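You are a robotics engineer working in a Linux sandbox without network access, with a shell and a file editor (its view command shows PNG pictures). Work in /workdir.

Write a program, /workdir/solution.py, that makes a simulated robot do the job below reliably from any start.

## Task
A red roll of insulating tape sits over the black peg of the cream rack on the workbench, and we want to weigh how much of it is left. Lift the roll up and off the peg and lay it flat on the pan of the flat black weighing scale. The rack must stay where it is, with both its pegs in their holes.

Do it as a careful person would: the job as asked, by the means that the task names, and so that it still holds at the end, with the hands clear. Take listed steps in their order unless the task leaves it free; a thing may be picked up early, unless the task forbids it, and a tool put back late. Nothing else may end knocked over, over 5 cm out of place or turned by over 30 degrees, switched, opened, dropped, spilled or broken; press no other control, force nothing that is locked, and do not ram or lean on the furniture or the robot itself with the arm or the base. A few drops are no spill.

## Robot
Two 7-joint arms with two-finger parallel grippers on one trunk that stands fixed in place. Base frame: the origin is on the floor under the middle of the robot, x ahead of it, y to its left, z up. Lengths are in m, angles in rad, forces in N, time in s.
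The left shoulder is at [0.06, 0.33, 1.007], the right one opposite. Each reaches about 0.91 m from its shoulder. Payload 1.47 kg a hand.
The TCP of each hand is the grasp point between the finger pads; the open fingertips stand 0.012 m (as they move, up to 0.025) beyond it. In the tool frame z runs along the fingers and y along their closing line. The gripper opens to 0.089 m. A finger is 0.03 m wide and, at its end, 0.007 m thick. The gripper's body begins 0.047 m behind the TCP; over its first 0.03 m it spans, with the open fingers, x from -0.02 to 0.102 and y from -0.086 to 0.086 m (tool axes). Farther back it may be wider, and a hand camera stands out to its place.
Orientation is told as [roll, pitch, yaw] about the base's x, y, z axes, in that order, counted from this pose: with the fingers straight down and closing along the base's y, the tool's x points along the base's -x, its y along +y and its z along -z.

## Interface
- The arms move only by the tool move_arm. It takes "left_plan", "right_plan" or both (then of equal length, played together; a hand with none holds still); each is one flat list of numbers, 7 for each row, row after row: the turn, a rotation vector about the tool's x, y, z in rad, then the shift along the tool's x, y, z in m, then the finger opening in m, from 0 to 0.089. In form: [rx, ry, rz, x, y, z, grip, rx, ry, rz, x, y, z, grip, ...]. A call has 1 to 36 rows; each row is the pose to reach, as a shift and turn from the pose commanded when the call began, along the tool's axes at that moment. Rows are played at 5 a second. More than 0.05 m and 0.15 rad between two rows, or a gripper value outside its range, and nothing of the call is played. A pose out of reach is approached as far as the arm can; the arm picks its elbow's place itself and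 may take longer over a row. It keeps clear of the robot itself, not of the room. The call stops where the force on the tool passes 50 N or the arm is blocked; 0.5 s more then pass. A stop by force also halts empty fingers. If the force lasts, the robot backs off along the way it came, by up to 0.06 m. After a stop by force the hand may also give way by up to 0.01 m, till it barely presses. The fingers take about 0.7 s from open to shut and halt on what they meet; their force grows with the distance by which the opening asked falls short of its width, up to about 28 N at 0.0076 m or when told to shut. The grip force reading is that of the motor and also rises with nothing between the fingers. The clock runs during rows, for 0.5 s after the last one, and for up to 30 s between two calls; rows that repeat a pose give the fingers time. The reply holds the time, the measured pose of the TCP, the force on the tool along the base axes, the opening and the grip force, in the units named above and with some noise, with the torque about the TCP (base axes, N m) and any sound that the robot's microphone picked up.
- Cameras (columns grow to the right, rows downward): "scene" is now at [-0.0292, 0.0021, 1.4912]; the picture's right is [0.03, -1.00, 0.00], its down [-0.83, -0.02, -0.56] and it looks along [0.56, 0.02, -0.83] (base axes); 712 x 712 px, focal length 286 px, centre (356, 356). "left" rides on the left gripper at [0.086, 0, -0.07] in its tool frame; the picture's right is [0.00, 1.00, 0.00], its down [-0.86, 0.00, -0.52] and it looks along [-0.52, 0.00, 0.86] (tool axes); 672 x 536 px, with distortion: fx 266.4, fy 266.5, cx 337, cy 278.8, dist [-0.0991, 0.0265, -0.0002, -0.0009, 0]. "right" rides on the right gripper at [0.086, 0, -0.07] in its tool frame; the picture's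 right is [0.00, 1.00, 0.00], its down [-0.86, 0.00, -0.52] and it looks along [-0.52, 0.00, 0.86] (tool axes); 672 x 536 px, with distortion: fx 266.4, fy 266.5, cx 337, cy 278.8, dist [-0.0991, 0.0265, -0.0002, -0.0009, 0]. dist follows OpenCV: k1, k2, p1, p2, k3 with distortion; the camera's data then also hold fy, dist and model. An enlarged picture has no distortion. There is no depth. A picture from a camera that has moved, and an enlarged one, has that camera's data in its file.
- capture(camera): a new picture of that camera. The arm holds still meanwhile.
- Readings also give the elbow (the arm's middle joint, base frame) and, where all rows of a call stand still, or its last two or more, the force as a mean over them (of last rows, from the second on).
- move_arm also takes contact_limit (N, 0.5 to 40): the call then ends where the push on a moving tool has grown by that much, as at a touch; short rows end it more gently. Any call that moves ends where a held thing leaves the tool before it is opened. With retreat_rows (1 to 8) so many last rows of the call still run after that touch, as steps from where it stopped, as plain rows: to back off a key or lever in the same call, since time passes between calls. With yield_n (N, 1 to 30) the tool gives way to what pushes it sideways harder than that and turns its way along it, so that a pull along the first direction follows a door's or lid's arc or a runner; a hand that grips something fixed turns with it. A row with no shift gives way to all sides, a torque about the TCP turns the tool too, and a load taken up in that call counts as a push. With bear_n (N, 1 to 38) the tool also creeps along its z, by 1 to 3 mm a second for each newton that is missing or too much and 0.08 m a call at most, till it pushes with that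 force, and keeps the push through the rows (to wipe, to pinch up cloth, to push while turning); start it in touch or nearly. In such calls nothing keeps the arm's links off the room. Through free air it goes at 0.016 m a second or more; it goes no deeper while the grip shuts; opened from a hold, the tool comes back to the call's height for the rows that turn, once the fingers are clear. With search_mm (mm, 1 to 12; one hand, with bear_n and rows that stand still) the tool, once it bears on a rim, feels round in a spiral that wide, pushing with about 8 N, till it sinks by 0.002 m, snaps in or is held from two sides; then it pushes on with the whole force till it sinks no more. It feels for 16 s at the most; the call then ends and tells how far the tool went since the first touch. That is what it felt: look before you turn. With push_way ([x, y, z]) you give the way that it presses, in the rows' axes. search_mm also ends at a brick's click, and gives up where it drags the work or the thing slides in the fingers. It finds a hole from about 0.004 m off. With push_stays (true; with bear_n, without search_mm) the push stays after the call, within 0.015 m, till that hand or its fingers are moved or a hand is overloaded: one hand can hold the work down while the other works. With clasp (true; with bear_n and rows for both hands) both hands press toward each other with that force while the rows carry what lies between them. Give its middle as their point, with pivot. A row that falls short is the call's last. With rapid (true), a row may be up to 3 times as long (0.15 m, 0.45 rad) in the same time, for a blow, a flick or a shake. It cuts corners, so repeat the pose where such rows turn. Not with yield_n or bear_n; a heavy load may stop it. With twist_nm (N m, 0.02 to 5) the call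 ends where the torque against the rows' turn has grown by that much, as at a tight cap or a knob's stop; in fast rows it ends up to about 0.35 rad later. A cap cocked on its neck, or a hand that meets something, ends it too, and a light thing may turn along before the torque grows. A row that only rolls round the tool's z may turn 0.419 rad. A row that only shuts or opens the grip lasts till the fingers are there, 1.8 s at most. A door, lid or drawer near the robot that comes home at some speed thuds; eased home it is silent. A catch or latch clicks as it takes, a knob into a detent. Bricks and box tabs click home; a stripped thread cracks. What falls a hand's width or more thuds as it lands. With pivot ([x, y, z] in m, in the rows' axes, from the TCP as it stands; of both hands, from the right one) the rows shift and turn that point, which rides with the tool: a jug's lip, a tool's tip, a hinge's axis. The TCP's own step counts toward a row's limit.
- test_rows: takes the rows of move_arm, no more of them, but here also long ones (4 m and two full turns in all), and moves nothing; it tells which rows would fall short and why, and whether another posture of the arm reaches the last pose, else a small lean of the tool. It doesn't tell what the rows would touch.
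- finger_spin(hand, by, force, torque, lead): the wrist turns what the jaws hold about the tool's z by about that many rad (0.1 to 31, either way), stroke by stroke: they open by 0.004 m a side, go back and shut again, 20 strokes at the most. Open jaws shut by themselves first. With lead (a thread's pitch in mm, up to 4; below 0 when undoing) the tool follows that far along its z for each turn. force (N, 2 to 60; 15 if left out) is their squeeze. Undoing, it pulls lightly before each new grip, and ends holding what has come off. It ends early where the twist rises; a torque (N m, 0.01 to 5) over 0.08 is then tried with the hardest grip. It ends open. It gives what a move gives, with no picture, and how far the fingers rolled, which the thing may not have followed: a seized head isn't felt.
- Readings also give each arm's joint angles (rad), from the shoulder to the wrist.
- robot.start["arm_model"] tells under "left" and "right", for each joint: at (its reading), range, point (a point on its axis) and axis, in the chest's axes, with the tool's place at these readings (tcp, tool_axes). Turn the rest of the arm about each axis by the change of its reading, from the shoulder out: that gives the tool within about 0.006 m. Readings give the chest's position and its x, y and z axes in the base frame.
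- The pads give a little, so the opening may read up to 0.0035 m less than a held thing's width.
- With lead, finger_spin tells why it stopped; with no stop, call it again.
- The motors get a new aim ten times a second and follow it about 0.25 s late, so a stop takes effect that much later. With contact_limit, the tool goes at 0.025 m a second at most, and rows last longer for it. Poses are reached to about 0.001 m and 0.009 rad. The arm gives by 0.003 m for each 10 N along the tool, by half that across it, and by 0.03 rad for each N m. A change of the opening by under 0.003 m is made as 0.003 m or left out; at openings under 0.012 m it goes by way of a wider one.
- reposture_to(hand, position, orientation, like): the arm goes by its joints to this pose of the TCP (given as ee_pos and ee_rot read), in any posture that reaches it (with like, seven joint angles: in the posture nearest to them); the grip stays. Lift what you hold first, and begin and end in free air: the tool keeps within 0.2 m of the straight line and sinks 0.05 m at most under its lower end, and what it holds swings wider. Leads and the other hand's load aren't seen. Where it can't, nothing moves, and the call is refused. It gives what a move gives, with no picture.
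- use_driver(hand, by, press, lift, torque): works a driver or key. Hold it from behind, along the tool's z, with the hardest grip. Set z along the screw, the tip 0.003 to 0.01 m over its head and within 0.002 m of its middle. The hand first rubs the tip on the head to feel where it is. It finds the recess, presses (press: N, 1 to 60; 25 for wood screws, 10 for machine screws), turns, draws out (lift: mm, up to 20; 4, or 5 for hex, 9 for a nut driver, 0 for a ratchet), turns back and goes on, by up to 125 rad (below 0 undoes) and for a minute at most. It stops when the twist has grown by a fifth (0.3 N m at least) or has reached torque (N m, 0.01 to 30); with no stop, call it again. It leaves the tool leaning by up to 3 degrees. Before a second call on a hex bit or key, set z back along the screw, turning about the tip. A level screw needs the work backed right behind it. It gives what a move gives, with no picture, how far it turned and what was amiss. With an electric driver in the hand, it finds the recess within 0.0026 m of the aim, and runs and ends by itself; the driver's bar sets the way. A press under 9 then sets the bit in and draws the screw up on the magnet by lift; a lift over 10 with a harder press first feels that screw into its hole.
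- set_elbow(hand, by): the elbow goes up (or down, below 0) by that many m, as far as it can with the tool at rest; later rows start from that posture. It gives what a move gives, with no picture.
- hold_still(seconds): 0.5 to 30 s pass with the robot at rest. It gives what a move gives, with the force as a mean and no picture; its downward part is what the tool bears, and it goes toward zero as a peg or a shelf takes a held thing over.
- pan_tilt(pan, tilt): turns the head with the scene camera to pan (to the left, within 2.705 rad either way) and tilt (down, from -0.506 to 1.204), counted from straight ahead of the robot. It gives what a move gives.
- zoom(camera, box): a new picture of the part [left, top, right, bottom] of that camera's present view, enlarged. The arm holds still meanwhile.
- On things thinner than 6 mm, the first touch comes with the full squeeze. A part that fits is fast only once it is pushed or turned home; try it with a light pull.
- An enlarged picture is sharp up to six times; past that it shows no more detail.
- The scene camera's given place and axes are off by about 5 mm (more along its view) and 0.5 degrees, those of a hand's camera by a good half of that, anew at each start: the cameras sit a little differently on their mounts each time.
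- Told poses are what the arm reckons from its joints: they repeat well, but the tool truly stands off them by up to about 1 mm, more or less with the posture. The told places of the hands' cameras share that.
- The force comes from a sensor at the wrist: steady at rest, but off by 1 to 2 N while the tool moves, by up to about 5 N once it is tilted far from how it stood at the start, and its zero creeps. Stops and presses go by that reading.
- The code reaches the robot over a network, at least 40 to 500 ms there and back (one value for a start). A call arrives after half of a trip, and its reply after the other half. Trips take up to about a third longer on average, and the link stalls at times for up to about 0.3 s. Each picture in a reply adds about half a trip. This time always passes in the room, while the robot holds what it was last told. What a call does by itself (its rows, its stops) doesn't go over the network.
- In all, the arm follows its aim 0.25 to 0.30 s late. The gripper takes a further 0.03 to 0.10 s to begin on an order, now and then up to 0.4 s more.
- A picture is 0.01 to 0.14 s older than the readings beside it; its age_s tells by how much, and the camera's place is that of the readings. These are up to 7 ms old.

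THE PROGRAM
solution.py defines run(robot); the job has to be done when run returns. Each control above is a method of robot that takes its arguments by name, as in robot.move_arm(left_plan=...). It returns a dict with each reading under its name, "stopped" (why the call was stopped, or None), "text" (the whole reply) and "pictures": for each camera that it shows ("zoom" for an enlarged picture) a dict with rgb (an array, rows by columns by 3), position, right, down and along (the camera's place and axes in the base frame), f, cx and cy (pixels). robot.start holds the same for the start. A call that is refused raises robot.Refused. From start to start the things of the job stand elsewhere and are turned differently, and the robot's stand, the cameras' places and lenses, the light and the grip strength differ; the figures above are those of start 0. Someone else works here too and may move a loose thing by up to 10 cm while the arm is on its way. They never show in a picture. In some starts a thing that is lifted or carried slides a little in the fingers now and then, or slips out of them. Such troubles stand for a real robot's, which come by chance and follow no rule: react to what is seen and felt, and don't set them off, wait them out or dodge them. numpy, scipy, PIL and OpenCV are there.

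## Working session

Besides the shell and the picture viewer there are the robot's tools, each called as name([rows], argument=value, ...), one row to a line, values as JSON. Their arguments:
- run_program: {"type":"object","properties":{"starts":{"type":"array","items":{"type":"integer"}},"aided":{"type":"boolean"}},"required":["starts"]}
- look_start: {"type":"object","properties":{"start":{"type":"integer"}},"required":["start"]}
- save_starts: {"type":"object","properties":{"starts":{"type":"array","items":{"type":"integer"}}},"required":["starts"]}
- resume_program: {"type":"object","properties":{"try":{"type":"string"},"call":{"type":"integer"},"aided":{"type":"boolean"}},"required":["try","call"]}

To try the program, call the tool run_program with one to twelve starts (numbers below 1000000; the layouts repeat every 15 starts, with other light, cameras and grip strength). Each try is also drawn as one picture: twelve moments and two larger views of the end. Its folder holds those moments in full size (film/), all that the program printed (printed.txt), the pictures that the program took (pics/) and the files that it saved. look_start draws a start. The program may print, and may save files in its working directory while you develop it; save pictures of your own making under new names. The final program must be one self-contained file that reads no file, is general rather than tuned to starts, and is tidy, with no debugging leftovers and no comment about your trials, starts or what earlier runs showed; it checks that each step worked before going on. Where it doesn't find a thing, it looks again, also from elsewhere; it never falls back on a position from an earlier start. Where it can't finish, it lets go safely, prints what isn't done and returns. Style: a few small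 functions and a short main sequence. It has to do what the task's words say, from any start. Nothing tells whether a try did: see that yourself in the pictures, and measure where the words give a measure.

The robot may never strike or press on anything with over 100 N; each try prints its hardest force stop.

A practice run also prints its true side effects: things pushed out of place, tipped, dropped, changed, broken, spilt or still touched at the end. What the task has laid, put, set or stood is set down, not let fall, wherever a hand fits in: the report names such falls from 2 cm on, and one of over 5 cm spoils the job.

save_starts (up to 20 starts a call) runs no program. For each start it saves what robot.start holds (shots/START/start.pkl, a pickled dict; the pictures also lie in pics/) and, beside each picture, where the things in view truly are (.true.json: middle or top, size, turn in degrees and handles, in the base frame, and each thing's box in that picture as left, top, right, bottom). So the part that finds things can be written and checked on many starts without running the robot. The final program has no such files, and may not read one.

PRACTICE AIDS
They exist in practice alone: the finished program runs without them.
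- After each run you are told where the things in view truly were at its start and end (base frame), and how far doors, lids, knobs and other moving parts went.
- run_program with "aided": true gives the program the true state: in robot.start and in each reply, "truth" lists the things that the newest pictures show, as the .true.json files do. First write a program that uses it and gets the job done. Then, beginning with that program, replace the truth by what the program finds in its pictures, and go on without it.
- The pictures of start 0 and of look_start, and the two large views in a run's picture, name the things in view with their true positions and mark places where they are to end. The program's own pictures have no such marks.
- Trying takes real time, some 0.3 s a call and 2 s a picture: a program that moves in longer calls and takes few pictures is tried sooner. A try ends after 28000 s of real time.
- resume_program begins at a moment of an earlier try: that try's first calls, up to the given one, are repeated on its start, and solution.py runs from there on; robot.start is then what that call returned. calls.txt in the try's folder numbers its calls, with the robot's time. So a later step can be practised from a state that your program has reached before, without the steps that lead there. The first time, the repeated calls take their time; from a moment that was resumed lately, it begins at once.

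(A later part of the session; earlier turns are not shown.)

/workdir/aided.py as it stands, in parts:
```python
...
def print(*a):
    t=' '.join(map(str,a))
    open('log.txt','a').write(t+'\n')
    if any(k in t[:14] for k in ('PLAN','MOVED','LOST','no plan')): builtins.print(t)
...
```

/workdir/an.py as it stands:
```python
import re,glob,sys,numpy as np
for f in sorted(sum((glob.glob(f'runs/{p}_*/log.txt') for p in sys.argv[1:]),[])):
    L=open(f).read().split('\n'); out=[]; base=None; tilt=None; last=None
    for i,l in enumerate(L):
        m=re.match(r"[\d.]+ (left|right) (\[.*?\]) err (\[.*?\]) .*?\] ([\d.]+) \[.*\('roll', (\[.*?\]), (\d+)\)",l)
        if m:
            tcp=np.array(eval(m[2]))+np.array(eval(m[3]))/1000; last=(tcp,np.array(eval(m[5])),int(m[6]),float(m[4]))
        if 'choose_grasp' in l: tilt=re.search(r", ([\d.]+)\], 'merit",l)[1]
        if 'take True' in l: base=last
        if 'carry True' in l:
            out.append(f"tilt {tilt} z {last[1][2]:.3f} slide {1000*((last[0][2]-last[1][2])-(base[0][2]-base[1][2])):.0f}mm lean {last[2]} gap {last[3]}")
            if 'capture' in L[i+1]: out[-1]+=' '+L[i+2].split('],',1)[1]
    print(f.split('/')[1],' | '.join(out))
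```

run_program(starts=[40,36,35,46,45,37,29,50,10,31,65,41], aided=true)

```text
start 40: the program ran to its end; ended at 42 s after 30 calls; force stops 0; side effects: none; picture: runs/010_start40/film.png
truly, at the start (base frame, m): insulating tape roll middle [0.562, -0.13, 0.831], turned -90.0 degrees; bench scale pan top [0.61, 0.11, 0.818], turned -90.0 degrees; dowel pin middle [0.562, -0.13, 0.831], turned -90.0 degrees; pin rack middle [0.562, -0.13, 0.811], turned -90.0 degrees; dowel pin middle [0.562, -0.074, 0.831], turned -90.0 degrees; insulating tape roll middle [0.592, -0.31, 0.809], turned -90.0 degrees; bench scale tare button middle [0.506, 0.055, 0.819], slid to -0.0 (shut 0.0, open 0.002); bench scale middle [0.592, 0.11, 0.809], turned -90.0 degrees
truly, at the end (base frame, m): insulating tape roll middle [0.611, 0.11, 0.827], turned -61.0 degrees; bench scale pan top [0.61, 0.11, 0.818], turned -90.0 degrees; insulating tape roll middle [0.592, -0.31, 0.809], turned -90.0 degrees; dowel pin middle [0.562, -0.13, 0.831], turned -90.0 degrees; pin rack middle [0.562, -0.13, 0.811], turned -90.0 degrees
truly, parts that move: bench scale tare button slides from 0 (shut) to 2 (open) mm: -0 at the start, -0 to -0 on the way, -0 at the end
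Done: the red roll lies flat on the pan of the scale.

start 36: the program ran to its end; ended at 69 s after 44 calls; force stops 0; side effects: none; picture: runs/010_start36/film.png
truly, at the start (base frame, m): insulating tape roll middle [0.69, -0.185, 0.831], turned -90.0 degrees; bench scale pan top [0.738, 0.055, 0.818], turned -90.0 degrees; bench scale tare button middle [0.634, 0.0, 0.819], slid to -0.0 (shut 0.0, open 0.002); dowel pin middle [0.69, -0.185, 0.831], turned -90.0 degrees; dowel pin middle [0.69, -0.129, 0.831], turned -90.0 degrees
truly, at the end (base frame, m): insulating tape roll middle [0.74, 0.055, 0.827], turned -104.0 degrees; bench scale pan top [0.738, 0.055, 0.818], turned -90.0 degrees; insulating tape roll middle [0.72, -0.365, 0.809], turned -90.0 degrees; dowel pin middle [0.69, -0.185, 0.831], turned -90.0 degrees
truly, parts that move: bench scale tare button slides from 0 (shut) to 2 (open) mm: -0 at the start, -0 to -0 on the way, -0 at the end; vise release button slides from 0 (shut) to 6 (open) mm: -0 at the start, -0 to -0 on the way, -0 at the end; vise jaw slides from 0 (shut) to 97 (open) mm: 61.6 at the start, 61.6 to 61.6 on the way, 61.6 at the end
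SLIP 27.7 [0.686, -0.188, 0.896]
Done: the red roll lies flat on the pan of the scale.

start 35: the program ran to its end; ended at 48 s after 27 calls; force stops 0; side effects: none; picture: runs/010_start35/film.png
truly, at the start (base frame, m): insulating tape roll middle [0.477, -0.08, 0.831], turned -90.0 degrees; bench scale pan top [0.525, 0.16, 0.818], turned -90.0 degrees; dowel pin middle [0.477, -0.08, 0.831], turned -90.0 degrees; bench scale tare button middle [0.421, 0.105, 0.819], slid to -0.0 (shut 0.0, open 0.002); dowel pin middle [0.477, -0.024, 0.831], turned -90.0 degrees; pin rack middle [0.477, -0.08, 0.811], turned -90.0 degrees; bench scale middle [0.507, 0.16, 0.809], turned -90.0 degrees; insulating tape roll middle [0.507, -0.26, 0.809], turned -90.0 degrees
truly, at the end (base frame, m): insulating tape roll middle [0.526, 0.159, 0.827], turned -66.0 degrees; bench scale pan top [0.525, 0.16, 0.818], turned -90.0 degrees; insulating tape roll middle [0.507, -0.26, 0.809], turned -90.0 degrees; bench scale middle [0.507, 0.16, 0.809], turned -90.0 degrees; bench scale tare button middle [0.421, 0.105, 0.819], slid to -0.0 (shut 0.0, open 0.002); test block middle [0.745, 0.39, 0.834], turned -102.0 degrees; dowel pin middle [0.477, -0.08, 0.831], turned -90.0 degrees; pin rack middle [0.477, -0.08, 0.811], turned -90.0 degrees
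truly, parts that move: bench scale tare button slides from 0 (shut) to 2 (open) mm: -0 at the start, -0 to -0 on the way, -0 at the end
Done: the red roll lies flat on the pan of the scale.

start 46: the program ran to its end; ended at 45 s after 27 calls; force stops 0; side effects: none; picture: runs/010_start46/film.png
truly, at the start (base frame, m): insulating tape roll middle [0.69, -0.264, 0.831], turned -90.0 degrees; bench scale pan top [0.738, -0.024, 0.818], turned -90.0 degrees; bench scale tare button middle [0.634, -0.079, 0.819], slid to -0.0 (shut 0.0, open 0.002); bench scale middle [0.72, -0.024, 0.809], turned -90.0 degrees; dowel pin middle [0.69, -0.264, 0.831], turned -90.0 degrees; dowel pin middle [0.69, -0.208, 0.831], turned -90.0 degrees; pin rack middle [0.69, -0.264, 0.811], turned -90.0 degrees; test block middle [0.795, 0.29, 0.834], turned -102.0 degrees
truly, at the end (base frame, m): insulating tape roll middle [0.741, -0.024, 0.827], turned -116.0 degrees; bench scale pan top [0.738, -0.024, 0.818], turned -90.0 degrees; dowel pin middle [0.69, -0.264, 0.831], turned -90.0 degrees; insulating tape roll middle [0.72, -0.444, 0.809], turned -90.0 degrees; pin rack middle [0.69, -0.264, 0.811], turned -90.0 degrees; dowel pin middle [0.69, -0.208, 0.831], turned -90.0 degrees
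truly, parts that move: bench scale tare button slides from 0 (shut) to 2 (open) mm: -0 at the start, -0 to -0 on the way, -0 at the end; vise release button slides from 0 (shut) to 6 (open) mm: -0 at the start, -0 to -0 on the way, -0 at the end; vise jaw slides from 0 (shut) to 97 (open) mm: 61.6 at the start, 61.6 to 61.6 on the way, 61.6 at the end
Done: the red roll lies flat on the pan of the scale.

start 45: the program ran to its end; ended at 41 s after 27 calls; force stops 0; side effects: none; picture: runs/010_start45/film.png
truly, at the start (base frame, m): insulating tape roll middle [0.583, -0.08, 0.831], turned -90.0 degrees; bench scale pan top [0.631, 0.16, 0.818], turned -90.0 degrees; dowel pin middle [0.583, -0.08, 0.831], turned -90.0 degrees; pin rack middle [0.583, -0.08, 0.811], turned -90.0 degrees; dowel pin middle [0.583, -0.024, 0.831], turned -90.0 degrees; bench scale tare button middle [0.527, 0.105, 0.819], slid to -0.0 (shut 0.0, open 0.002); insulating tape roll middle [0.613, -0.26, 0.809], turned -90.0 degrees; bench scale middle [0.613, 0.16, 0.809], turned -90.0 degrees
truly, at the end (base frame, m): insulating tape roll middle [0.635, 0.164, 0.827], turned -70.0 degrees; bench scale pan top [0.631, 0.16, 0.818], turned -90.0 degrees; insulating tape roll middle [0.613, -0.26, 0.809], turned -90.0 degrees; bench scale tare button middle [0.527, 0.105, 0.819], slid to -0.0 (shut 0.0, open 0.002); bench scale middle [0.613, 0.16, 0.809], turned -90.0 degrees
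truly, parts that move: bench scale tare button slides from 0 (shut) to 2 (open) mm: -0 at the start, -0 to -0 on the way, -0 at the end
Done: the red roll lies flat on the pan of the scale.

start 37: the program ran to its end; ended at 85 s after 52 calls; force stops 0; side effects: none; picture: runs/010_start37/film.png
truly, at the start (base frame, m): insulating tape roll middle [0.822, -0.18, 0.831], turned -90.0 degrees; bench scale pan top [0.87, 0.06, 0.818], turned -90.0 degrees; dowel pin middle [0.822, -0.18, 0.831], turned -90.0 degrees; pin rack middle [0.822, -0.18, 0.811], turned -90.0 degrees; dowel pin middle [0.822, -0.124, 0.831], turned -90.0 degrees
truly, at the end (base frame, m): insulating tape roll middle [0.876, 0.059, 0.827], turned -121.0 degrees; bench scale pan top [0.87, 0.06, 0.818], turned -90.0 degrees
truly, parts that move: bench scale tare button slides from 0 (shut) to 2 (open) mm: -0 at the start, -0 to -0 on the way, -0 at the end; vise release button slides from 0 (shut) to 6 (open) mm: -0 at the start, -0 to -0 on the way, -0 at the end; vise jaw slides from 0 (shut) to 97 (open) mm: 61.6 at the start, 61.6 to 61.6 on the way, 61.6 at the end; vise handle turns from 0 (shut) to 360 (open) degrees: 0 at the start, 0 to 0 on the way, 0 at the end; sash lever turns from 0 (shut) to 80 (open) degrees: -0 at the start, -0 to -0 on the way, -0 at the end
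Done: the red roll lies flat on the pan of the scale.

start 29: the program ran to its end; ended at 159 s after 86 calls; force stops 0; side effects: none; picture: runs/010_start29/film.png
truly, at the start (base frame, m): insulating tape roll middle [0.813, -0.13, 0.831], turned -90.0 degrees; bench scale pan top [0.861, 0.11, 0.818], turned -90.0 degrees; bench scale tare button middle [0.757, 0.055, 0.819], slid to -0.0 (shut 0.0, open 0.002)
truly, at the end (base frame, m): insulating tape roll middle [0.858, 0.111, 0.827], turned -102.0 degrees; bench scale pan top [0.861, 0.11, 0.818], turned -90.0 degrees
truly, parts that move: bench scale tare button slides from 0 (shut) to 2 (open) mm: -0 at the start, -0 to -0 on the way, -0 at the end; vise release button slides from 0 (shut) to 6 (open) mm: -0 at the start, -0 to -0 on the way, -0 at the end; vise jaw slides from 0 (shut) to 97 (open) mm: 61.6 at the start, 61.6 to 61.6 on the way, 61.6 at the end; vise handle turns from 0 (shut) to 360 (open) degrees: 0 at the start, 0 to 0 on the way, 0 at the end; sash lever turns from 0 (shut) to 80 (open) degrees: -0 at the start, -0 to -0 on the way, -0 at the end
SLIP 32.5 [0.811, -0.132, 0.901]
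SLIP 108.1 [0.691, -0.091, 0.867]
Done: the red roll lies flat on the pan of the scale.

start 50: the program ran to its end; ended at 50 s after 27 calls; force stops 0; side effects: none; picture: runs/010_start50/film.png
truly, at the start (base frame, m): insulating tape roll middle [0.477, -0.08, 0.831], turned -90.0 degrees; bench scale pan top [0.525, 0.16, 0.818], turned -90.0 degrees; dowel pin middle [0.477, -0.08, 0.831], turned -90.0 degrees; bench scale tare button middle [0.421, 0.105, 0.819], slid to -0.0 (shut 0.0, open 0.002); bench scale middle [0.507, 0.16, 0.809], turned -90.0 degrees; pin rack middle [0.477, -0.08, 0.811], turned -90.0 degrees; dowel pin middle [0.477, -0.024, 0.831], turned -90.0 degrees; insulating tape roll middle [0.507, -0.26, 0.809], turned -90.0 degrees; test block middle [0.745, 0.39, 0.834], turned -102.0 degrees
truly, at the end (base frame, m): insulating tape roll middle [0.528, 0.16, 0.827], turned -65.0 degrees; bench scale pan top [0.525, 0.16, 0.818], turned -90.0 degrees; insulating tape roll middle [0.507, -0.26, 0.809], turned -90.0 degrees; bench scale middle [0.507, 0.16, 0.809], turned -90.0 degrees; bench scale tare button middle [0.421, 0.105, 0.819], slid to -0.0 (shut 0.0, open 0.002); test block middle [0.745, 0.39, 0.834], turned -102.0 degrees; dowel pin middle [0.477, -0.08, 0.831], turned -90.0 degrees; pin rack middle [0.477, -0.08, 0.811], turned -90.0 degrees
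truly, parts that move: bench scale tare button slides from 0 (shut) to 2 (open) mm: -0 at the start, -0 to -0 on the way, -0 at the end
Done: the red roll lies flat on the pan of the scale.

start 10: the program ran to its end; ended at 46 s after 27 calls; force stops 0; side effects: none; picture: runs/010_start10/film.png
truly, at the start (base frame, m): insulating tape roll middle [0.562, -0.13, 0.831], turned -90.0 degrees; bench scale pan top [0.61, 0.11, 0.818], turned -90.0 degrees; dowel pin middle [0.562, -0.13, 0.831], turned -90.0 degrees; pin rack middle [0.562, -0.13, 0.811], turned -90.0 degrees; dowel pin middle [0.562, -0.074, 0.831], turned -90.0 degrees; bench scale tare button middle [0.506, 0.055, 0.819], slid to -0.0 (shut 0.0, open 0.002); insulating tape roll middle [0.592, -0.31, 0.809], turned -90.0 degrees; bench scale middle [0.592, 0.11, 0.809], turned -90.0 degrees
truly, at the end (base frame, m): insulating tape roll middle [0.615, 0.114, 0.827], turned -68.0 degrees; bench scale pan top [0.61, 0.11, 0.818], turned -90.0 degrees; insulating tape roll middle [0.592, -0.31, 0.809], turned -90.0 degrees; dowel pin middle [0.562, -0.13, 0.831], turned -90.0 degrees; pin rack middle [0.562, -0.13, 0.811], turned -90.0 degrees
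truly, parts that move: bench scale tare button slides from 0 (shut) to 2 (open) mm: -0 at the start, -0 to -0 on the way, -0 at the end
Done: the red roll lies flat on the pan of the scale.

start 31: the program ran to its end; ended at 63 s after 46 calls; force stops 0; side effects: none; picture: runs/010_start31/film.png
truly, at the start (base frame, m): insulating tape roll middle [0.69, -0.264, 0.831], turned -90.0 degrees; bench scale pan top [0.738, -0.024, 0.818], turned -90.0 degrees; dowel pin middle [0.69, -0.264, 0.831], turned -90.0 degrees; dowel pin middle [0.69, -0.208, 0.831], turned -90.0 degrees; bench scale tare button middle [0.634, -0.079, 0.819], slid to -0.0 (shut 0.0, open 0.002); pin rack middle [0.69, -0.264, 0.811], turned -90.0 degrees
truly, at the end (base frame, m): insulating tape roll middle [0.745, -0.024, 0.827], turned -138.0 degrees; bench scale pan top [0.738, -0.024, 0.818], turned -90.0 degrees; dowel pin middle [0.69, -0.264, 0.831], turned -90.0 degrees; insulating tape roll middle [0.72, -0.444, 0.809], turned -90.0 degrees; pin rack middle [0.69, -0.264, 0.811], turned -90.0 degrees; dowel pin middle [0.69, -0.208, 0.831], turned -90.0 degrees
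truly, parts that move: bench scale tare button slides from 0 (shut) to 2 (open) mm: -0 at the start, -0 to -0 on the way, -0 at the end; vise release button slides from 0 (shut) to 6 (open) mm: -0 at the start, -0 to -0 on the way, -0 at the end; vise jaw slides from 0 (shut) to 97 (open) mm: 61.6 at the start, 61.6 to 61.6 on the way, 61.6 at the end
SLIP 24.4 [0.688, -0.267, 0.887]
Done: the red roll lies flat on the pan of the scale.

start 65: the program ran to its end; ended at 44 s after 27 calls; force stops 0; side effects: none; picture: runs/010_start65/film.png
truly, at the start (base frame, m): insulating tape roll middle [0.477, -0.08, 0.831], turned -90.0 degrees; bench scale pan top [0.525, 0.16, 0.818], turned -90.0 degrees; dowel pin middle [0.477, -0.08, 0.831], turned -90.0 degrees; pin rack middle [0.477, -0.08, 0.811], turned -90.0 degrees; dowel pin middle [0.477, -0.024, 0.831], turned -90.0 degrees; insulating tape roll middle [0.507, -0.26, 0.809], turned -90.0 degrees; bench scale tare button middle [0.421, 0.105, 0.819], slid to -0.0 (shut 0.0, open 0.002); bench scale middle [0.507, 0.16, 0.809], turned -90.0 degrees
truly, at the end (base frame, m): insulating tape roll middle [0.526, 0.164, 0.827], turned -65.0 degrees; bench scale pan top [0.525, 0.16, 0.818], turned -90.0 degrees; insulating tape roll middle [0.507, -0.26, 0.809], turned -90.0 degrees; bench scale middle [0.507, 0.16, 0.809], turned -90.0 degrees; bench scale tare button middle [0.421, 0.105, 0.819], slid to -0.0 (shut 0.0, open 0.002); test block middle [0.745, 0.39, 0.834], turned -102.0 degrees; dowel pin middle [0.477, -0.08, 0.831], turned -90.0 degrees; pin rack middle [0.477, -0.08, 0.811], turned -90.0 degrees
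truly, parts that move: bench scale tare button slides from 0 (shut) to 2 (open) mm: -0 at the start, -0 to -0 on the way, -0 at the end
Done: the red roll lies flat on the pan of the scale.

start 41: the program ran to its end; ended at 44 s after 30 calls; force stops 0; side effects: none; picture: runs/010_start41/film.png
truly, at the start (base frame, m): insulating tape roll middle [0.74, -0.323, 0.831], turned -90.0 degrees; bench scale pan top [0.788, -0.083, 0.818], turned -90.0 degrees; bench scale tare button middle [0.684, -0.138, 0.819], slid to -0.0 (shut 0.0, open 0.002); dowel pin middle [0.74, -0.323, 0.831], turned -90.0 degrees; bench scale middle [0.77, -0.083, 0.809], turned -90.0 degrees; pin rack middle [0.74, -0.323, 0.811], turned -90.0 degrees; dowel pin middle [0.74, -0.267, 0.831], turned -90.0 degrees; insulating tape roll middle [0.77, -0.503, 0.809], turned -90.0 degrees
truly, at the end (base frame, m): insulating tape roll middle [0.793, -0.081, 0.827], turned -21.0 degrees; bench scale pan top [0.788, -0.083, 0.818], turned -90.0 degrees; dowel pin middle [0.74, -0.323, 0.831], turned -90.0 degrees; pin rack middle [0.74, -0.323, 0.811], turned -90.0 degrees; dowel pin middle [0.74, -0.267, 0.831], turned -90.0 degrees
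truly, parts that move: bench scale tare button slides from 0 (shut) to 2 (open) mm: -0 at the start, -0 to -0 on the way, -0 at the end; vise release button slides from 0 (shut) to 6 (open) mm: -0 at the start, -0 to -0 on the way, -0 at the end; vise jaw slides from 0 (shut) to 97 (open) mm: 61.6 at the start, 61.6 to 61.6 on the way, 61.6 at the end; vise handle turns from 0 (shut) to 360 (open) degrees: 0 at the start, 0 to 0 on the way, 0 at the end
Done: the red roll lies flat on the pan of the scale.
```

```bash
cd /workdir && python3 an.py 010; grep -h profile runs/010_start{40,46,37,41}/log.txt; grep -E "SLIP|look|choose|feel_roll|take|carry|set_down|deliver|handover|capture scene" runs/010_start29/log.txt | cut -c1-200
```

```text
010_start10 tilt 0.0 z 0.846 slide 1mm lean 0 gap 0.0647  [0.0, 0.71, 0.42])
010_start29 tilt 25.0 z 0.847 slide 1mm lean 1 gap 0.0657 | tilt 40.0 z 0.845 slide 1mm lean 0 gap 0.064  [0.0, 0.92, 0.34])
010_start31 tilt 20.0 z 0.843 slide 1mm lean 0 gap 0.0628  [0.0, 0.92, 0.43])
010_start35 tilt 0.0 z 0.845 slide 1mm lean 0 gap 0.0652  [0.0, 0.79, 0.42])
010_start36 tilt 20.0 z 0.846 slide -0mm lean 1 gap 0.0647  [0.0, 0.88, 0.43])
010_start37 tilt 35.0 z 0.845 slide 2mm lean 1 gap 0.0644 | tilt 45.0 z 0.847 slide -0mm lean 1 gap 0.0657  [0.0, 0.95, 0.33])
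010_start40 tilt 10.0 z 0.845 slide -0mm lean 1 gap 0.066  [0.0, 0.85, 0.39])
010_start41 tilt 20.0 z 0.846 slide 1mm lean 1 gap 0.066  [0.0, 0.9, 0.45])
010_start45 tilt 0.0 z 0.837 slide 10mm lean 0 gap 0.0628  [0.0, 0.79, 0.42])
010_start46 tilt 20.0 z 0.846 slide -0mm lean 0 gap 0.0656  [0.0, 0.93, 0.43])
010_start50 tilt 0.0 z 0.845 slide 1mm lean 0 gap 0.0653  [0.05, 0.78, 0.41])
010_start65 tilt 0.0 z 0.847 slide -0mm lean 0 gap 0.0653  [0.0, 0.72, 0.41])
    profile [0.9, 0.9, 0.9, 0.9, 0.9, 0.9, 0.9, 0.888, 0.876, 0.864, 0.862, 0.862]
    profile [0.9, 0.9, 0.9, 0.9, 0.9, 0.888, 0.876, 0.864, 0.862, 0.862, 0.862, 0.862]
    profile [0.904, 0.904, 0.904, 0.904, 0.892, 0.88, 0.868, 0.866]
    profile [0.9, 0.9, 0.9, 0.9, 0.9, 0.9, 0.9, 0.888, 0.876, 0.864, 0.862, 0.862]
    capture scene [('roll', [0.813, -0.13, 0.831], 0), (' pan', [0.861, 0.11, 0.818], None)]
    look ('scene', True, 'bench', 0.8146, ([0.8105, -0.1472, 0.8461], [0.0, 0.0, 1.0]), 'rack', ([0.8073, -0.1472], 272.0), 'pan', ([0.858, 0.092, 0.8326], 0.0))
    choose_grasp ('right', [48.0, 25.0], 'merit', 0.37, 'spot', None)
    look ('right', True, 'bench', 0.8029, ([0.8131, -0.1302, 0.8344], [0.0, 0.0, 1.0]), 'rack', ([0.8131, -0.1302], 268.0), 'pan', ([0.862, 0.1, 0.8209], 0.0))
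    choose_grasp ('right', [48.0, 25.0], 'merit', 0.41, 'spot', None)
    feel_roll (True, [0.8131, -0.1302, 0.8314], 0.7999)
    take True
    handover_spot [ 0.7        -0.08        0.79987701]
32.5 right [0.812, -0.132, 0.901] err [-0.4, 0.3, -0.2] False SLIP [0.7, 0.1, 0.5] 0.0452 [0.2, 1.0, 0.1, 0.9, 0.3, 0.9, -0.8] [('roll', [0.813, -0.131, 0.831], 0)] 
    carry False
    deliver False
    capture scene [('roll', [0.813, -0.131, 0.831], 0), (' pan', [0.861, 0.11, 0.818], None)]
    look ('scene', True, 'bench', 0.7999, ([0.8296, -0.1512, 0.8314], [0.0, 0.0, 1.0]), 'rack', ([0.8131, -0.1302], 268.0), 'pan', ([0.878, 0.096, 0.8179], 0.0))
    choose_grasp ('right', [22.0, 25.0], 'merit', -1.89, 'spot', None)
    look ('right', True, 'bench', 0.7999, ([0.8132, -0.1305, 0.8314], [0.0, 0.0, 1.0]), 'rack', ([0.8131, -0.1302], 268.0), 'pan', ([0.862, 0.1, 0.8179], 0.0))
    choose_grasp ('right', [49.0, 25.0], 'merit', 0.47, 'spot', None)
    look ('right', True, 'bench', 0.7999, ([0.813, -0.1313, 0.8314], [0.0, 0.0, 1.0]), 'rack', ([0.8131, -0.1302], 268.0), 'pan', ([0.862, 0.1, 0.8179], 0.0))
    choose_grasp ('right', [49.0, 25.0], 'merit', 0.39, 'spot', None)
    feel_roll (True, [0.813, -0.1313, 0.8313], 0.7999)
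    take True
    handover_spot [ 0.695      -0.095       0.79987701]
    carry True
    set_down True
    deliver False
    capture scene [('roll', [0.696, -0.095, 0.809], 0), (' pan', [0.861, 0.11, 0.818], None)]
    look ('scene', True, 'bench', 0.7999, ([0.7087, -0.1132, 0.8094], [0.0, 0.0, 1.0]), 'rack', ([0.8131, -0.1302], 268.0), 'pan', ([0.878, 0.096, 0.8179], 0.0))
    choose_grasp ('left', [-34.0, 40.0], 'merit', 2.3, 'spot', array([0.878     , 0.096     , 0.81787701]))
    look ('left', True, 'bench', 0.7999, ([0.6961, -0.0944, 0.8094], [0.0, 0.0, 1.0]), 'rack', ([0.8131, -0.1302], 268.0), 'pan', ([0.858, 0.096, 0.8179], 0.0))
    choose_grasp ('left', [-34.0, 40.0], 'merit', 2.3, 'spot', array([0.858     , 0.096     , 0.81787701]))
    feel_roll (True, [0.6961, -0.0944, 0.8097], 0.7999)
    take True
108.1 left [0.691, -0.092, 0.868] err [-0.2, 0.6, -0.4] False SLIP [0.0, -0.3, 0.4] 0.0452 [0.5, 0.8, 0.1, 1.6, -0.2, 0.1, 0.2] [('roll', [0.7, -0.09, 0.809], 0)] 
    carry False
    deliver False
    capture scene [('roll', [0.7, -0.09, 0.809], 0), (' pan', [0.861, 0.11, 0.818], None)]
    look ('scene', True, 'bench', 0.7999, ([0.7125, -0.1086, 0.8094], [0.0, 0.0, 1.0]), 'rack', ([0.8131, -0.1302], 268.0), 'pan', ([0.878, 0.096, 0.8179], 0.0))
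    choose_grasp ('left', [-34.0, 40.0], 'merit', 2.3, 'spot', array([0.878     , 0.096     , 0.81787701]))
    look ('left', True, 'bench', 0.7999, ([0.6998, -0.0899, 0.8094], [0.0, 0.0, 1.0]), 'rack', ([0.8131, -0.1302], 268.0), 'pan', ([0.858, 0.096, 0.8179], 0.0))
    choose_grasp ('left', [-34.0, 40.0], 'merit', 2.3, 'spot', array([0.858     , 0.096     , 0.81787701]))
    feel_roll (True, [0.6998, -0.0899, 0.8097], 0.7999)
    take True
    carry True
    set_down True
    deliver True
    capture scene [('roll', [0.858, 0.111, 0.827], 0), (' pan', [0.861, 0.11, 0.818], None)]
    look ('scene', True, 'bench', 0.7999, ([0.8749, 0.0956, 0.8274], [0.0, 0.0, 1.0]), 'rack', ([0.8131, -0.1302], 268.0), 'pan', ([0.878, 0.096, 0.8179], 0.0))
```

```bash
cd /workdir && cat > faults.py <<'EOF'

# ======== fault injection for branch coverage, chosen by the first true roll position
_S={'n':0,'held':False,'mode':None}
_run=run
def run(robot):
    x=[t for t in robot.start['truth'] if 'tape' in t['name']]
    x=[t for t in x if t['centre'][2]>0.82]
    k=round(x[0]['centre'][0],3) if x else None
    _S['mode']={0.583:'scaleA',0.74:'scaleB',0.559:'blind',0.477:'noscale',0.725:'blind',0.64:'scaleC',0.518:'blindscale'}.get(k)
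    print('mode',_S['mode']); _run(robot)
_fs=find_scale
def find_scale(pic,bench,near=None):
    m=_S['mode']
    if m=='noscale': return None
    if m=='blindscale' and 'dist' not in pic and not _S['held']: return None
    if m in('scaleA','scaleB','scaleC') and not _S['held']:
        if near: return None
        s=_fs(pic,bench,near); s.xy=s.xy+{'scaleA':[0.05,0.08],'scaleB':[-0.09,0.02],'scaleC':[0.03,-0.04]}[m]; s.yaw+={'scaleA':0.3,'scaleB':-0.2,'scaleC':0}[m]; return s
    return _fs(pic,bench,near)
_fr=find_roll
def find_roll(robot,camera,pic):
    if _S['mode']=='blind' and camera=='scene' and not _S['held']: return None
    return _fr(robot,camera,pic)
_tk=take
def take(g,w):
    o=_tk(g,w); _S['held']|=o; return o
EOF
cat core.py devwrap.py faults.py > solution.py
```

```text
(no output)
```

run_program(starts=[0,3,2,5,12,8,13], aided=true)

```text
start 0: the program ran to its end; ended at 50 s after 30 calls; force stops 0; side effects: none; picture: runs/011_start0/film.png
truly, at the start (base frame, m): insulating tape roll middle [0.583, -0.08, 0.831], turned -90.0 degrees; bench scale pan top [0.631, 0.16, 0.818], turned -90.0 degrees; bench scale tare button middle [0.527, 0.105, 0.819], slid to -0.0 (shut 0.0, open 0.002); dowel pin middle [0.583, -0.08, 0.831], turned -90.0 degrees; dowel pin middle [0.583, -0.024, 0.831], turned -90.0 degrees; pin rack middle [0.583, -0.08, 0.811], turned -90.0 degrees; bench scale middle [0.613, 0.16, 0.809], turned -90.0 degrees; insulating tape roll middle [0.613, -0.26, 0.809], turned -90.0 degrees
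truly, at the end (base frame, m): insulating tape roll middle [0.637, 0.163, 0.827], turned -68.0 degrees; bench scale pan top [0.631, 0.16, 0.818], turned -90.0 degrees; insulating tape roll middle [0.613, -0.26, 0.809], turned -90.0 degrees; bench scale tare button middle [0.527, 0.105, 0.819], slid to -0.0 (shut 0.0, open 0.002); bench scale middle [0.613, 0.16, 0.809], turned -90.0 degrees
truly, parts that move: bench scale tare button slides from 0 (shut) to 2 (open) mm: -0 at the start, -0 to -0 on the way, -0 at the end
mode scaleA
Done: the red roll lies flat on the pan of the scale.

start 3: the program ran to its end; ended at 91 s after 67 calls; force stops 0; side effects: none; picture: runs/011_start3/film.png
truly, at the start (base frame, m): insulating tape roll middle [0.74, -0.24, 0.831], turned -90.0 degrees; bench scale pan top [0.788, 0.0, 0.818], turned -90.0 degrees; dowel pin middle [0.74, -0.24, 0.831], turned -90.0 degrees; pin rack middle [0.74, -0.24, 0.811], turned -90.0 degrees; dowel pin middle [0.74, -0.184, 0.831], turned -90.0 degrees; insulating tape roll middle [0.77, -0.42, 0.809], turned -90.0 degrees; bench scale tare button middle [0.684, -0.055, 0.819], slid to -0.0 (shut 0.0, open 0.002)
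truly, at the end (base frame, m): insulating tape roll middle [0.791, 0.0, 0.827], turned -130.0 degrees; bench scale pan top [0.788, 0.0, 0.818], turned -90.0 degrees
truly, parts that move: bench scale tare button slides from 0 (shut) to 2 (open) mm: -0 at the start, -0 to -0 on the way, -0 at the end; vise release button slides from 0 (shut) to 6 (open) mm: -0 at the start, -0 to -0 on the way, -0 at the end; vise jaw slides from 0 (shut) to 97 (open) mm: 61.6 at the start, 61.6 to 61.6 on the way, 61.6 at the end
mode scaleB
SLIP 26.6 [0.741, -0.239, 0.885]
SLIP 51.1 [0.738, -0.243, 0.894]
Done: the red roll lies flat on the pan of the scale.

start 2: the program ran to its end; ended at 47 s after 35 calls; force stops 0; side effects: none; picture: runs/011_start2/film.png
truly, at the start (base frame, m): insulating tape roll middle [0.559, -0.13, 0.831], turned -90.0 degrees; bench scale pan top [0.607, 0.11, 0.818], turned -90.0 degrees; bench scale tare button middle [0.503, 0.055, 0.819], slid to -0.0 (shut 0.0, open 0.002); bench scale middle [0.589, 0.11, 0.809], turned -90.0 degrees; dowel pin middle [0.559, -0.074, 0.831], turned -90.0 degrees; dowel pin middle [0.559, -0.13, 0.831], turned -90.0 degrees; pin rack middle [0.559, -0.13, 0.811], turned -90.0 degrees
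truly, at the end (base frame, m): insulating tape roll middle [0.61, 0.11, 0.827], turned -69.0 degrees; bench scale pan top [0.607, 0.11, 0.818], turned -90.0 degrees; insulating tape roll middle [0.589, -0.31, 0.809], turned -90.0 degrees; dowel pin middle [0.559, -0.13, 0.831], turned -90.0 degrees; pin rack middle [0.559, -0.13, 0.811], turned -90.0 degrees
truly, parts that move: bench scale tare button slides from 0 (shut) to 2 (open) mm: -0 at the start, -0 to -0 on the way, -0 at the end
mode blind
Done: the red roll lies flat on the pan of the scale.

start 5: the program ran to its end; ended at 29 s after 29 calls; force stops 0; side effects: none; picture: runs/011_start5/film.png
truly, at the start (base frame, m): insulating tape roll middle [0.477, -0.08, 0.831], turned -90.0 degrees; bench scale pan top [0.525, 0.16, 0.818], turned -90.0 degrees; bench scale middle [0.507, 0.16, 0.809], turned -90.0 degrees; bench scale tare button middle [0.421, 0.105, 0.819], slid to -0.0 (shut 0.0, open 0.002); dowel pin middle [0.477, -0.08, 0.831], turned -90.0 degrees; dowel pin middle [0.477, -0.024, 0.831], turned -90.0 degrees; pin rack middle [0.477, -0.08, 0.811], turned -90.0 degrees; insulating tape roll middle [0.507, -0.26, 0.809], turned -90.0 degrees; test block middle [0.745, 0.39, 0.834], turned -102.0 degrees
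truly, at the end (base frame, m): insulating tape roll middle [0.477, -0.08, 0.831], turned -90.0 degrees; bench scale pan top [0.525, 0.16, 0.818], turned -90.0 degrees; insulating tape roll middle [0.507, -0.26, 0.809], turned -90.0 degrees; bench scale middle [0.507, 0.16, 0.809], turned -90.0 degrees; bench scale tare button middle [0.421, 0.105, 0.819], slid to -0.0 (shut 0.0, open 0.002); test block middle [0.745, 0.39, 0.834], turned -102.0 degrees; dowel pin middle [0.477, -0.08, 0.831], turned -90.0 degrees; pin rack middle [0.477, -0.08, 0.811], turned -90.0 degrees
truly, parts that move: bench scale tare button slides from 0 (shut) to 2 (open) mm: -0 at the start, -0 to -0 on the way, -0 at the end
mode noscale
Not done: the red roll has not been confirmed flat on the pan; the scale was not found.

start 12: the program ran to its end; ended at 61 s after 38 calls; force stops 0; side effects: none; picture: runs/011_start12/film.png
truly, at the start (base frame, m): insulating tape roll middle [0.725, -0.08, 0.831], turned -90.0 degrees; bench scale pan top [0.773, 0.16, 0.818], turned -90.0 degrees; dowel pin middle [0.725, -0.08, 0.831], turned -90.0 degrees; pin rack middle [0.725, -0.08, 0.811], turned -90.0 degrees; dowel pin middle [0.725, -0.024, 0.831], turned -90.0 degrees; insulating tape roll middle [0.755, -0.26, 0.809], turned -90.0 degrees; bench scale tare button middle [0.669, 0.105, 0.819], slid to -0.0 (shut 0.0, open 0.002)
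truly, at the end (base frame, m): insulating tape roll middle [0.773, 0.162, 0.827], turned -46.0 degrees; bench scale pan top [0.773, 0.16, 0.818], turned -90.0 degrees
truly, parts that move: bench scale tare button slides from 0 (shut) to 2 (open) mm: -0 at the start, -0 to -0 on the way, -0 at the end; vise release button slides from 0 (shut) to 6 (open) mm: -0 at the start, -0 to -0 on the way, -0 at the end; vise jaw slides from 0 (shut) to 97 (open) mm: 61.6 at the start, 61.6 to 61.6 on the way, 61.6 at the end
mode blind
Done: the red roll lies flat on the pan of the scale.

start 8: the program ran to its end; ended at 45 s after 31 calls; force stops 0; side effects: none; picture: runs/011_start8/film.png
truly, at the start (base frame, m): insulating tape roll middle [0.64, -0.25, 0.831], turned -90.0 degrees; bench scale pan top [0.688, -0.01, 0.818], turned -90.0 degrees; dowel pin middle [0.64, -0.25, 0.831], turned -90.0 degrees; dowel pin middle [0.64, -0.194, 0.831], turned -90.0 degrees; pin rack middle [0.64, -0.25, 0.811], turned -90.0 degrees; bench scale tare button middle [0.584, -0.065, 0.819], slid to -0.0 (shut 0.0, open 0.002)
truly, at the end (base frame, m): insulating tape roll middle [0.691, -0.011, 0.827], turned -113.0 degrees; bench scale pan top [0.688, -0.01, 0.818], turned -90.0 degrees; insulating tape roll middle [0.67, -0.43, 0.809], turned -90.0 degrees; dowel pin middle [0.64, -0.25, 0.831], turned -90.0 degrees; pin rack middle [0.64, -0.25, 0.811], turned -90.0 degrees; dowel pin middle [0.64, -0.194, 0.831], turned -90.0 degrees; test block middle [0.745, 0.34, 0.834], turned -102.0 degrees
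truly, parts that move: bench scale tare button slides from 0 (shut) to 2 (open) mm: -0 at the start, -0 to -0 on the way, -0 at the end; vise release button slides from 0 (shut) to 6 (open) mm: -0 at the start, -0 to -0 on the way, -0 at the end; vise jaw slides from 0 (shut) to 97 (open) mm: 61.6 at the start, 61.6 to 61.6 on the way, 61.6 at the end
mode scaleC
Done: the red roll lies flat on the pan of the scale.

start 13: the program ran to its end; ended at 66 s after 49 calls; force stops 0; side effects: none; picture: runs/011_start13/film.png
truly, at the start (base frame, m): insulating tape roll middle [0.518, -0.08, 0.831], turned -90.0 degrees; bench scale pan top [0.566, 0.16, 0.818], turned -90.0 degrees; dowel pin middle [0.518, -0.08, 0.831], turned -90.0 degrees; bench scale tare button middle [0.462, 0.105, 0.819], slid to -0.0 (shut 0.0, open 0.002); dowel pin middle [0.518, -0.024, 0.831], turned -90.0 degrees; pin rack middle [0.518, -0.08, 0.811], turned -90.0 degrees; bench scale middle [0.548, 0.16, 0.809], turned -90.0 degrees; insulating tape roll middle [0.548, -0.26, 0.809], turned -90.0 degrees
truly, at the end (base frame, m): insulating tape roll middle [0.57, 0.16, 0.827], turned -67.0 degrees; bench scale pan top [0.566, 0.16, 0.818], turned -90.0 degrees; insulating tape roll middle [0.548, -0.26, 0.809], turned -90.0 degrees; bench scale middle [0.548, 0.16, 0.809], turned -90.0 degrees; bench scale tare button middle [0.462, 0.105, 0.819], slid to -0.0 (shut 0.0, open 0.002); dowel pin middle [0.518, -0.08, 0.831], turned -90.0 degrees; pin rack middle [0.518, -0.08, 0.811], turned -90.0 degrees
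truly, parts that move: bench scale tare button slides from 0 (shut) to 2 (open) mm: -0 at the start, -0 to -0 on the way, -0 at the end
mode blindscale
Done: the red roll lies flat on the pan of the scale.
```

```bash
cd /workdir && for s in 011_start0 011_start8 011_start13 011_start5 011_start2; do echo "=== $s"; grep -E "SLIP|look|match \('scale|take|carry|set_down|deliver|handover" runs/$s/log.txt | cut -c1-200; done
```

```text
=== 011_start0
    match ('scale_template', [0.608, 0.156], [0.0, 0.82, 1.0])
    look ('scene', True, 'bench', 0.8069, ([0.5806, -0.0843, 0.8384], [0.0, 0.0, 1.0]), 'rack', ([0.579, -0.0843], 272.0), 'pan', ([0.6752, 0.2413, 0.8249], 17.0))
    look ('left', True, 'bench', 0.8034, ([0.5846, -0.0787, 0.8349], [0.0, 0.0, 1.0]), 'rack', ([0.5862, -0.0787], 268.0), 'pan', ([0.6752, 0.2413, 0.8214], 17.0))
    take True
    carry True
    match ('scale_template', [0.622, 0.164], [-0.01, 0.81, 0.39])
    carry True
    match ('scale_template', [0.618, 0.164], [-0.01, 0.82, 0.41])
    set_down True
    deliver True
    match ('scale_template', [0.616, 0.156], [0.0, 0.83, 0.98])
    look ('scene', True, 'bench', 0.7997, ([0.6405, 0.159, 0.8272], [0.0, 0.0, 1.0]), 'rack', ([0.5862, -0.0787], 268.0), 'pan', ([0.634, 0.156, 0.8177], 0.0))
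=== 011_start8
    match ('scale_template', [0.664, -0.012], [0.0, 0.77, 1.0])
    look ('scene', True, 'bench', 0.8116, ([0.6376, -0.2513, 0.8431], [0.0, 0.0, 1.0]), 'rack', ([0.636, -0.2513], 272.0), 'pan', ([0.712, -0.052, 0.8296], 0.0))
    look ('right', True, 'bench', 0.7976, ([0.6378, -0.2523, 0.8291], [0.0, 0.0, 1.0]), 'rack', ([0.6378, -0.2523], 268.0), 'pan', ([0.712, -0.052, 0.8156], 0.0))
    take True
    carry True
    match ('scale_template', [0.67, -0.016], [0.0, 0.82, 0.44])
    carry True
    match ('scale_template', [0.67, -0.012], [-0.05, 0.77, 0.44])
    set_down True
    deliver True
    match ('scale_template', [0.68, -0.012], [0.0, 0.79, 0.98])
    look ('scene', True, 'bench', 0.7995, ([0.7008, -0.0137, 0.827], [0.0, 0.0, 1.0]), 'rack', ([0.6378, -0.2523], 268.0), 'pan', ([0.698, -0.012, 0.8175], 0.0))
=== 011_start13
    look ('scene', True, 'bench', 0.7956, ([0.5176, -0.0758, 0.8271], [0.0, 0.0, 1.0]), 'rack', ([0.516, -0.0758], 272.0), 'pan', None)
    look ('scene', True, 'bench', 0.7996, ([0.5149, -0.075, 0.8311], [0.0, 0.0, 1.0]), 'rack', ([0.5133, -0.075], 272.0), 'pan', None)
    look ('scene', True, 'bench', 0.7953, ([0.5192, -0.0773, 0.8268], [0.0, 0.0, 1.0]), 'rack', ([0.516, -0.0773], 272.0), 'pan', None)
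    look ('scene', True, 'bench', 0.7967, ([0.5177, -0.0759, 0.8282], [0.0, 0.0, 1.0]), 'rack', ([0.5161, -0.0759], 272.0), 'pan', None)
    match ('scale_template', [0.808, 0.692], [1.57, 0.32, 0.91])
    look ('left', True, 'bench', 0.8074, ([0.5163, -0.08, 0.8389], [0.0, 0.0, 1.0]), 'rack', ([0.5179, -0.08], 268.0), 'pan', None)
    match ('scale_template', [0.964, -0.428], [6.2, 0.39, 0.97])
    look ('left', True, 'bench', 0.8066, ([0.5168, -0.0813, 0.8381], [0.0, 0.0, 1.0]), 'rack', ([0.5184, -0.0813], 268.0), 'pan', None)
    match ('scale_template', [0.544, 0.14], [0.0, 0.7, 0.67])
    look ('right', False, 'bench', 0.8066, ([0.5168, -0.0813, 0.8381], [0.0, 0.0, 1.0]), 'rack', ([0.5184, -0.0813], 268.0), 'pan', ([0.562, 0.14, 0.8246], 0.0))
    match ('scale_template', [0.548, 0.148], [0.0, 0.76, 0.42])
    look ('left', True, 'bench', 0.8054, ([0.5183, -0.0808, 0.8369], [0.0, 0.0, 1.0]), 'rack', ([0.5199, -0.0808], 268.0), 'pan', ([0.566, 0.148, 0.8234], 0.0))
    take True
    carry True
    match ('scale_template', [0.552, 0.16], [0.0, 0.83, 0.42])
    set_down True
    deliver True
    match ('scale_template', [0.544, 0.16], [0.0, 0.67, 0.98])
    look ('scene', True, 'bench', 0.7996, ([0.5656, 0.1616, 0.8271], [0.0, 0.0, 1.0]), 'rack', ([0.5199, -0.0808], 268.0), 'pan', ([0.562, 0.16, 0.8176], 0.0))
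=== 011_start5
    look ('scene', True, 'bench', 0.8103, ([0.4781, -0.0796, 0.8418], [0.0, 0.0, 1.0]), 'rack', ([0.4765, -0.0796], 272.0), 'pan', None)
    look ('scene', True, 'bench', 0.809, ([0.4773, -0.077, 0.8405], [0.0, 0.0, 1.0]), 'rack', ([0.4741, -0.077], 272.0), 'pan', None)
    look ('scene', True, 'bench', 0.8111, ([0.4773, -0.0819, 0.8426], [0.0, 0.0, 1.0]), 'rack', ([0.4757, -0.0819], 272.0), 'pan', None)
    look ('scene', True, 'bench', 0.8096, ([0.4786, -0.0796, 0.8411], [0.0, 0.0, 1.0]), 'rack', ([0.4754, -0.0796], 272.0), 'pan', None)
    look ('left', True, 'bench', 0.8039, ([0.4746, -0.0772, 0.8354], [0.0, 0.0, 1.0]), 'rack', ([0.4762, -0.0772], 268.0), 'pan', None)
    look ('left', True, 'bench', 0.8077, ([0.4756, -0.0783, 0.8392], [0.0, 0.0, 1.0]), 'rack', ([0.4772, -0.0783], 268.0), 'pan', None)
    look ('right', False, 'bench', 0.8077, ([0.4756, -0.0783, 0.8392], [0.0, 0.0, 1.0]), 'rack', ([0.4772, -0.0783], 268.0), 'pan', None)
    look ('right', True, 'bench', 0.7991, ([0.4809, -0.0785, 0.8306], [0.0, 0.0, 1.0]), 'rack', ([0.4825, -0.0785], 268.0), 'pan', None)
=== 011_start2
    look ('scene', False, 'bench', None, None, 'rack', None, 'pan', None)
    look ('scene', False, 'bench', None, None, 'rack', None, 'pan', None)
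    look ('scene', False, 'bench', None, None, 'rack', None, 'pan', None)
    look ('scene', False, 'bench', None, None, 'rack', None, 'pan', None)
    match ('scale_template', [0.588, 0.116], [0.0, 0.9, 0.46])
    look ('left', True, 'bench', 0.8106, ([0.5557, -0.128, 0.8421], [0.0, 0.0, 1.0]), 'rack', ([0.5589, -0.1264], 92.0), 'pan', ([0.606, 0.116, 0.8286], 0.0))
    match ('scale_template', [0.588, 0.096], [0.0, 0.8, 0.42])
    look ('left', True, 'bench', 0.808, ([0.5611, -0.1339, 0.8395], [0.0, 0.0, 1.0]), 'rack', ([0.5627, -0.1323], 268.0), 'pan', ([0.606, 0.096, 0.826], 0.0))
    take True
    carry True
    match ('scale_template', [0.596, 0.108], [0.0, 0.84, 0.43])
    set_down True
    deliver True
    match ('scale_template', [0.584, 0.12], [0.0, 0.66, 0.98])
    look ('scene', True, 'bench', 0.8, ([0.6074, 0.1191, 0.8275], [0.0, 0.0, 1.0]), 'rack', ([0.5627, -0.1323], 268.0), 'pan', ([0.602, 0.12, 0.818], 0.0))
```

View /workdir/runs/011_start5/film.png

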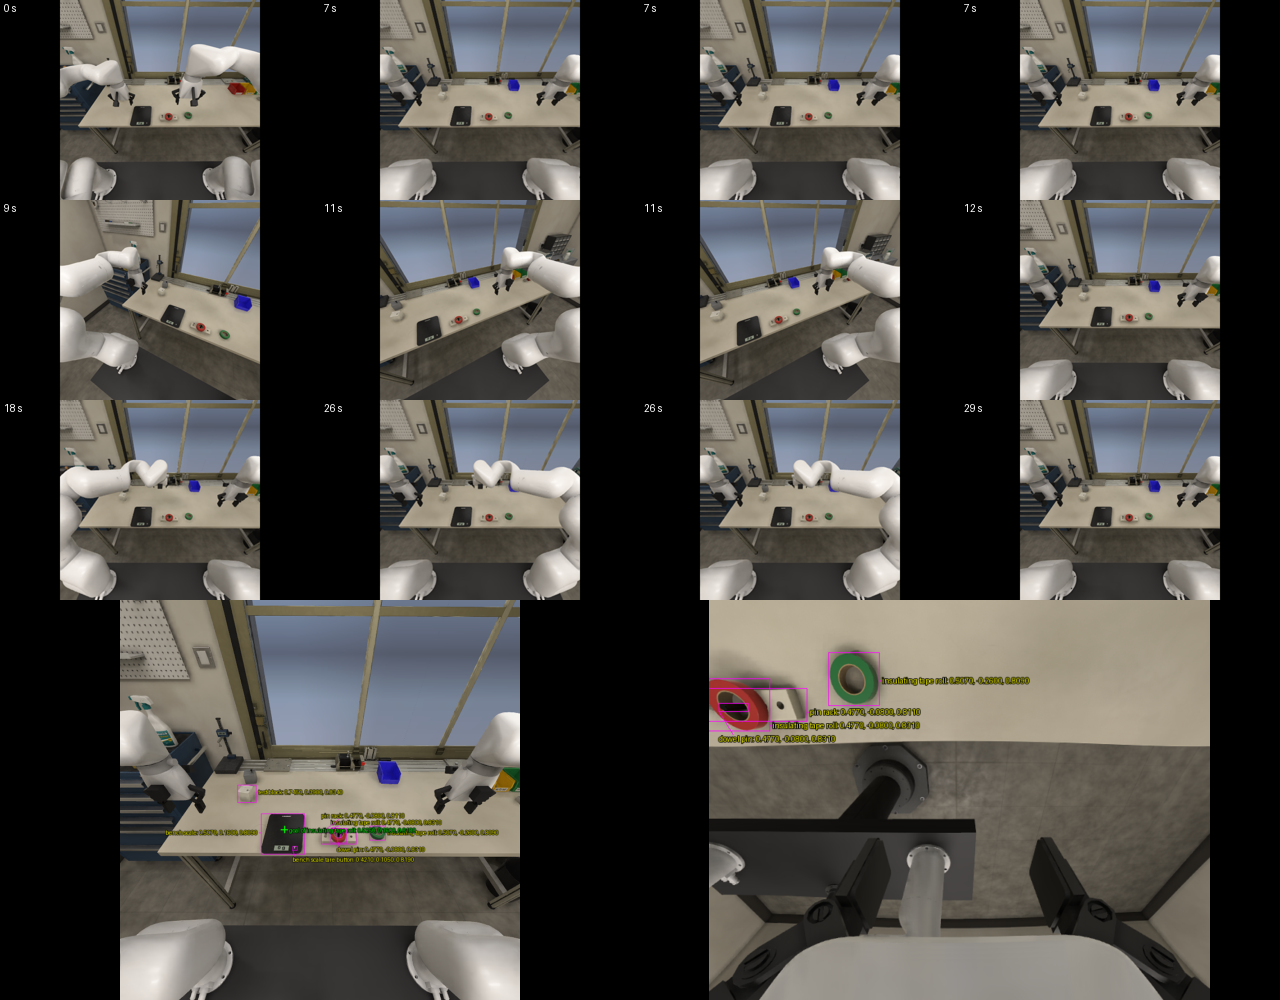

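```bash
cd /workdir && cp core.py solution.py && python3 -c "import solution" && (python3 -m pyflakes solution.py 2>/dev/null; true) && grep -nE "open\(|truth|pickle|log|start [0-9]" solution.py; awk 'length>122{print FILENAME": "FNR}' solution.py; wc -l solution.py
```

```text
175:    hole = cv2.morphologyEx(inside & (1 - blob), cv2.MORPH_OPEN, disc)
544:    contrast = cv2.morphologyEx(cv2.blur(grey, (2, 2)), cv2.MORPH_GRADIENT, np.ones((3, 3)))
691 solution.py
```

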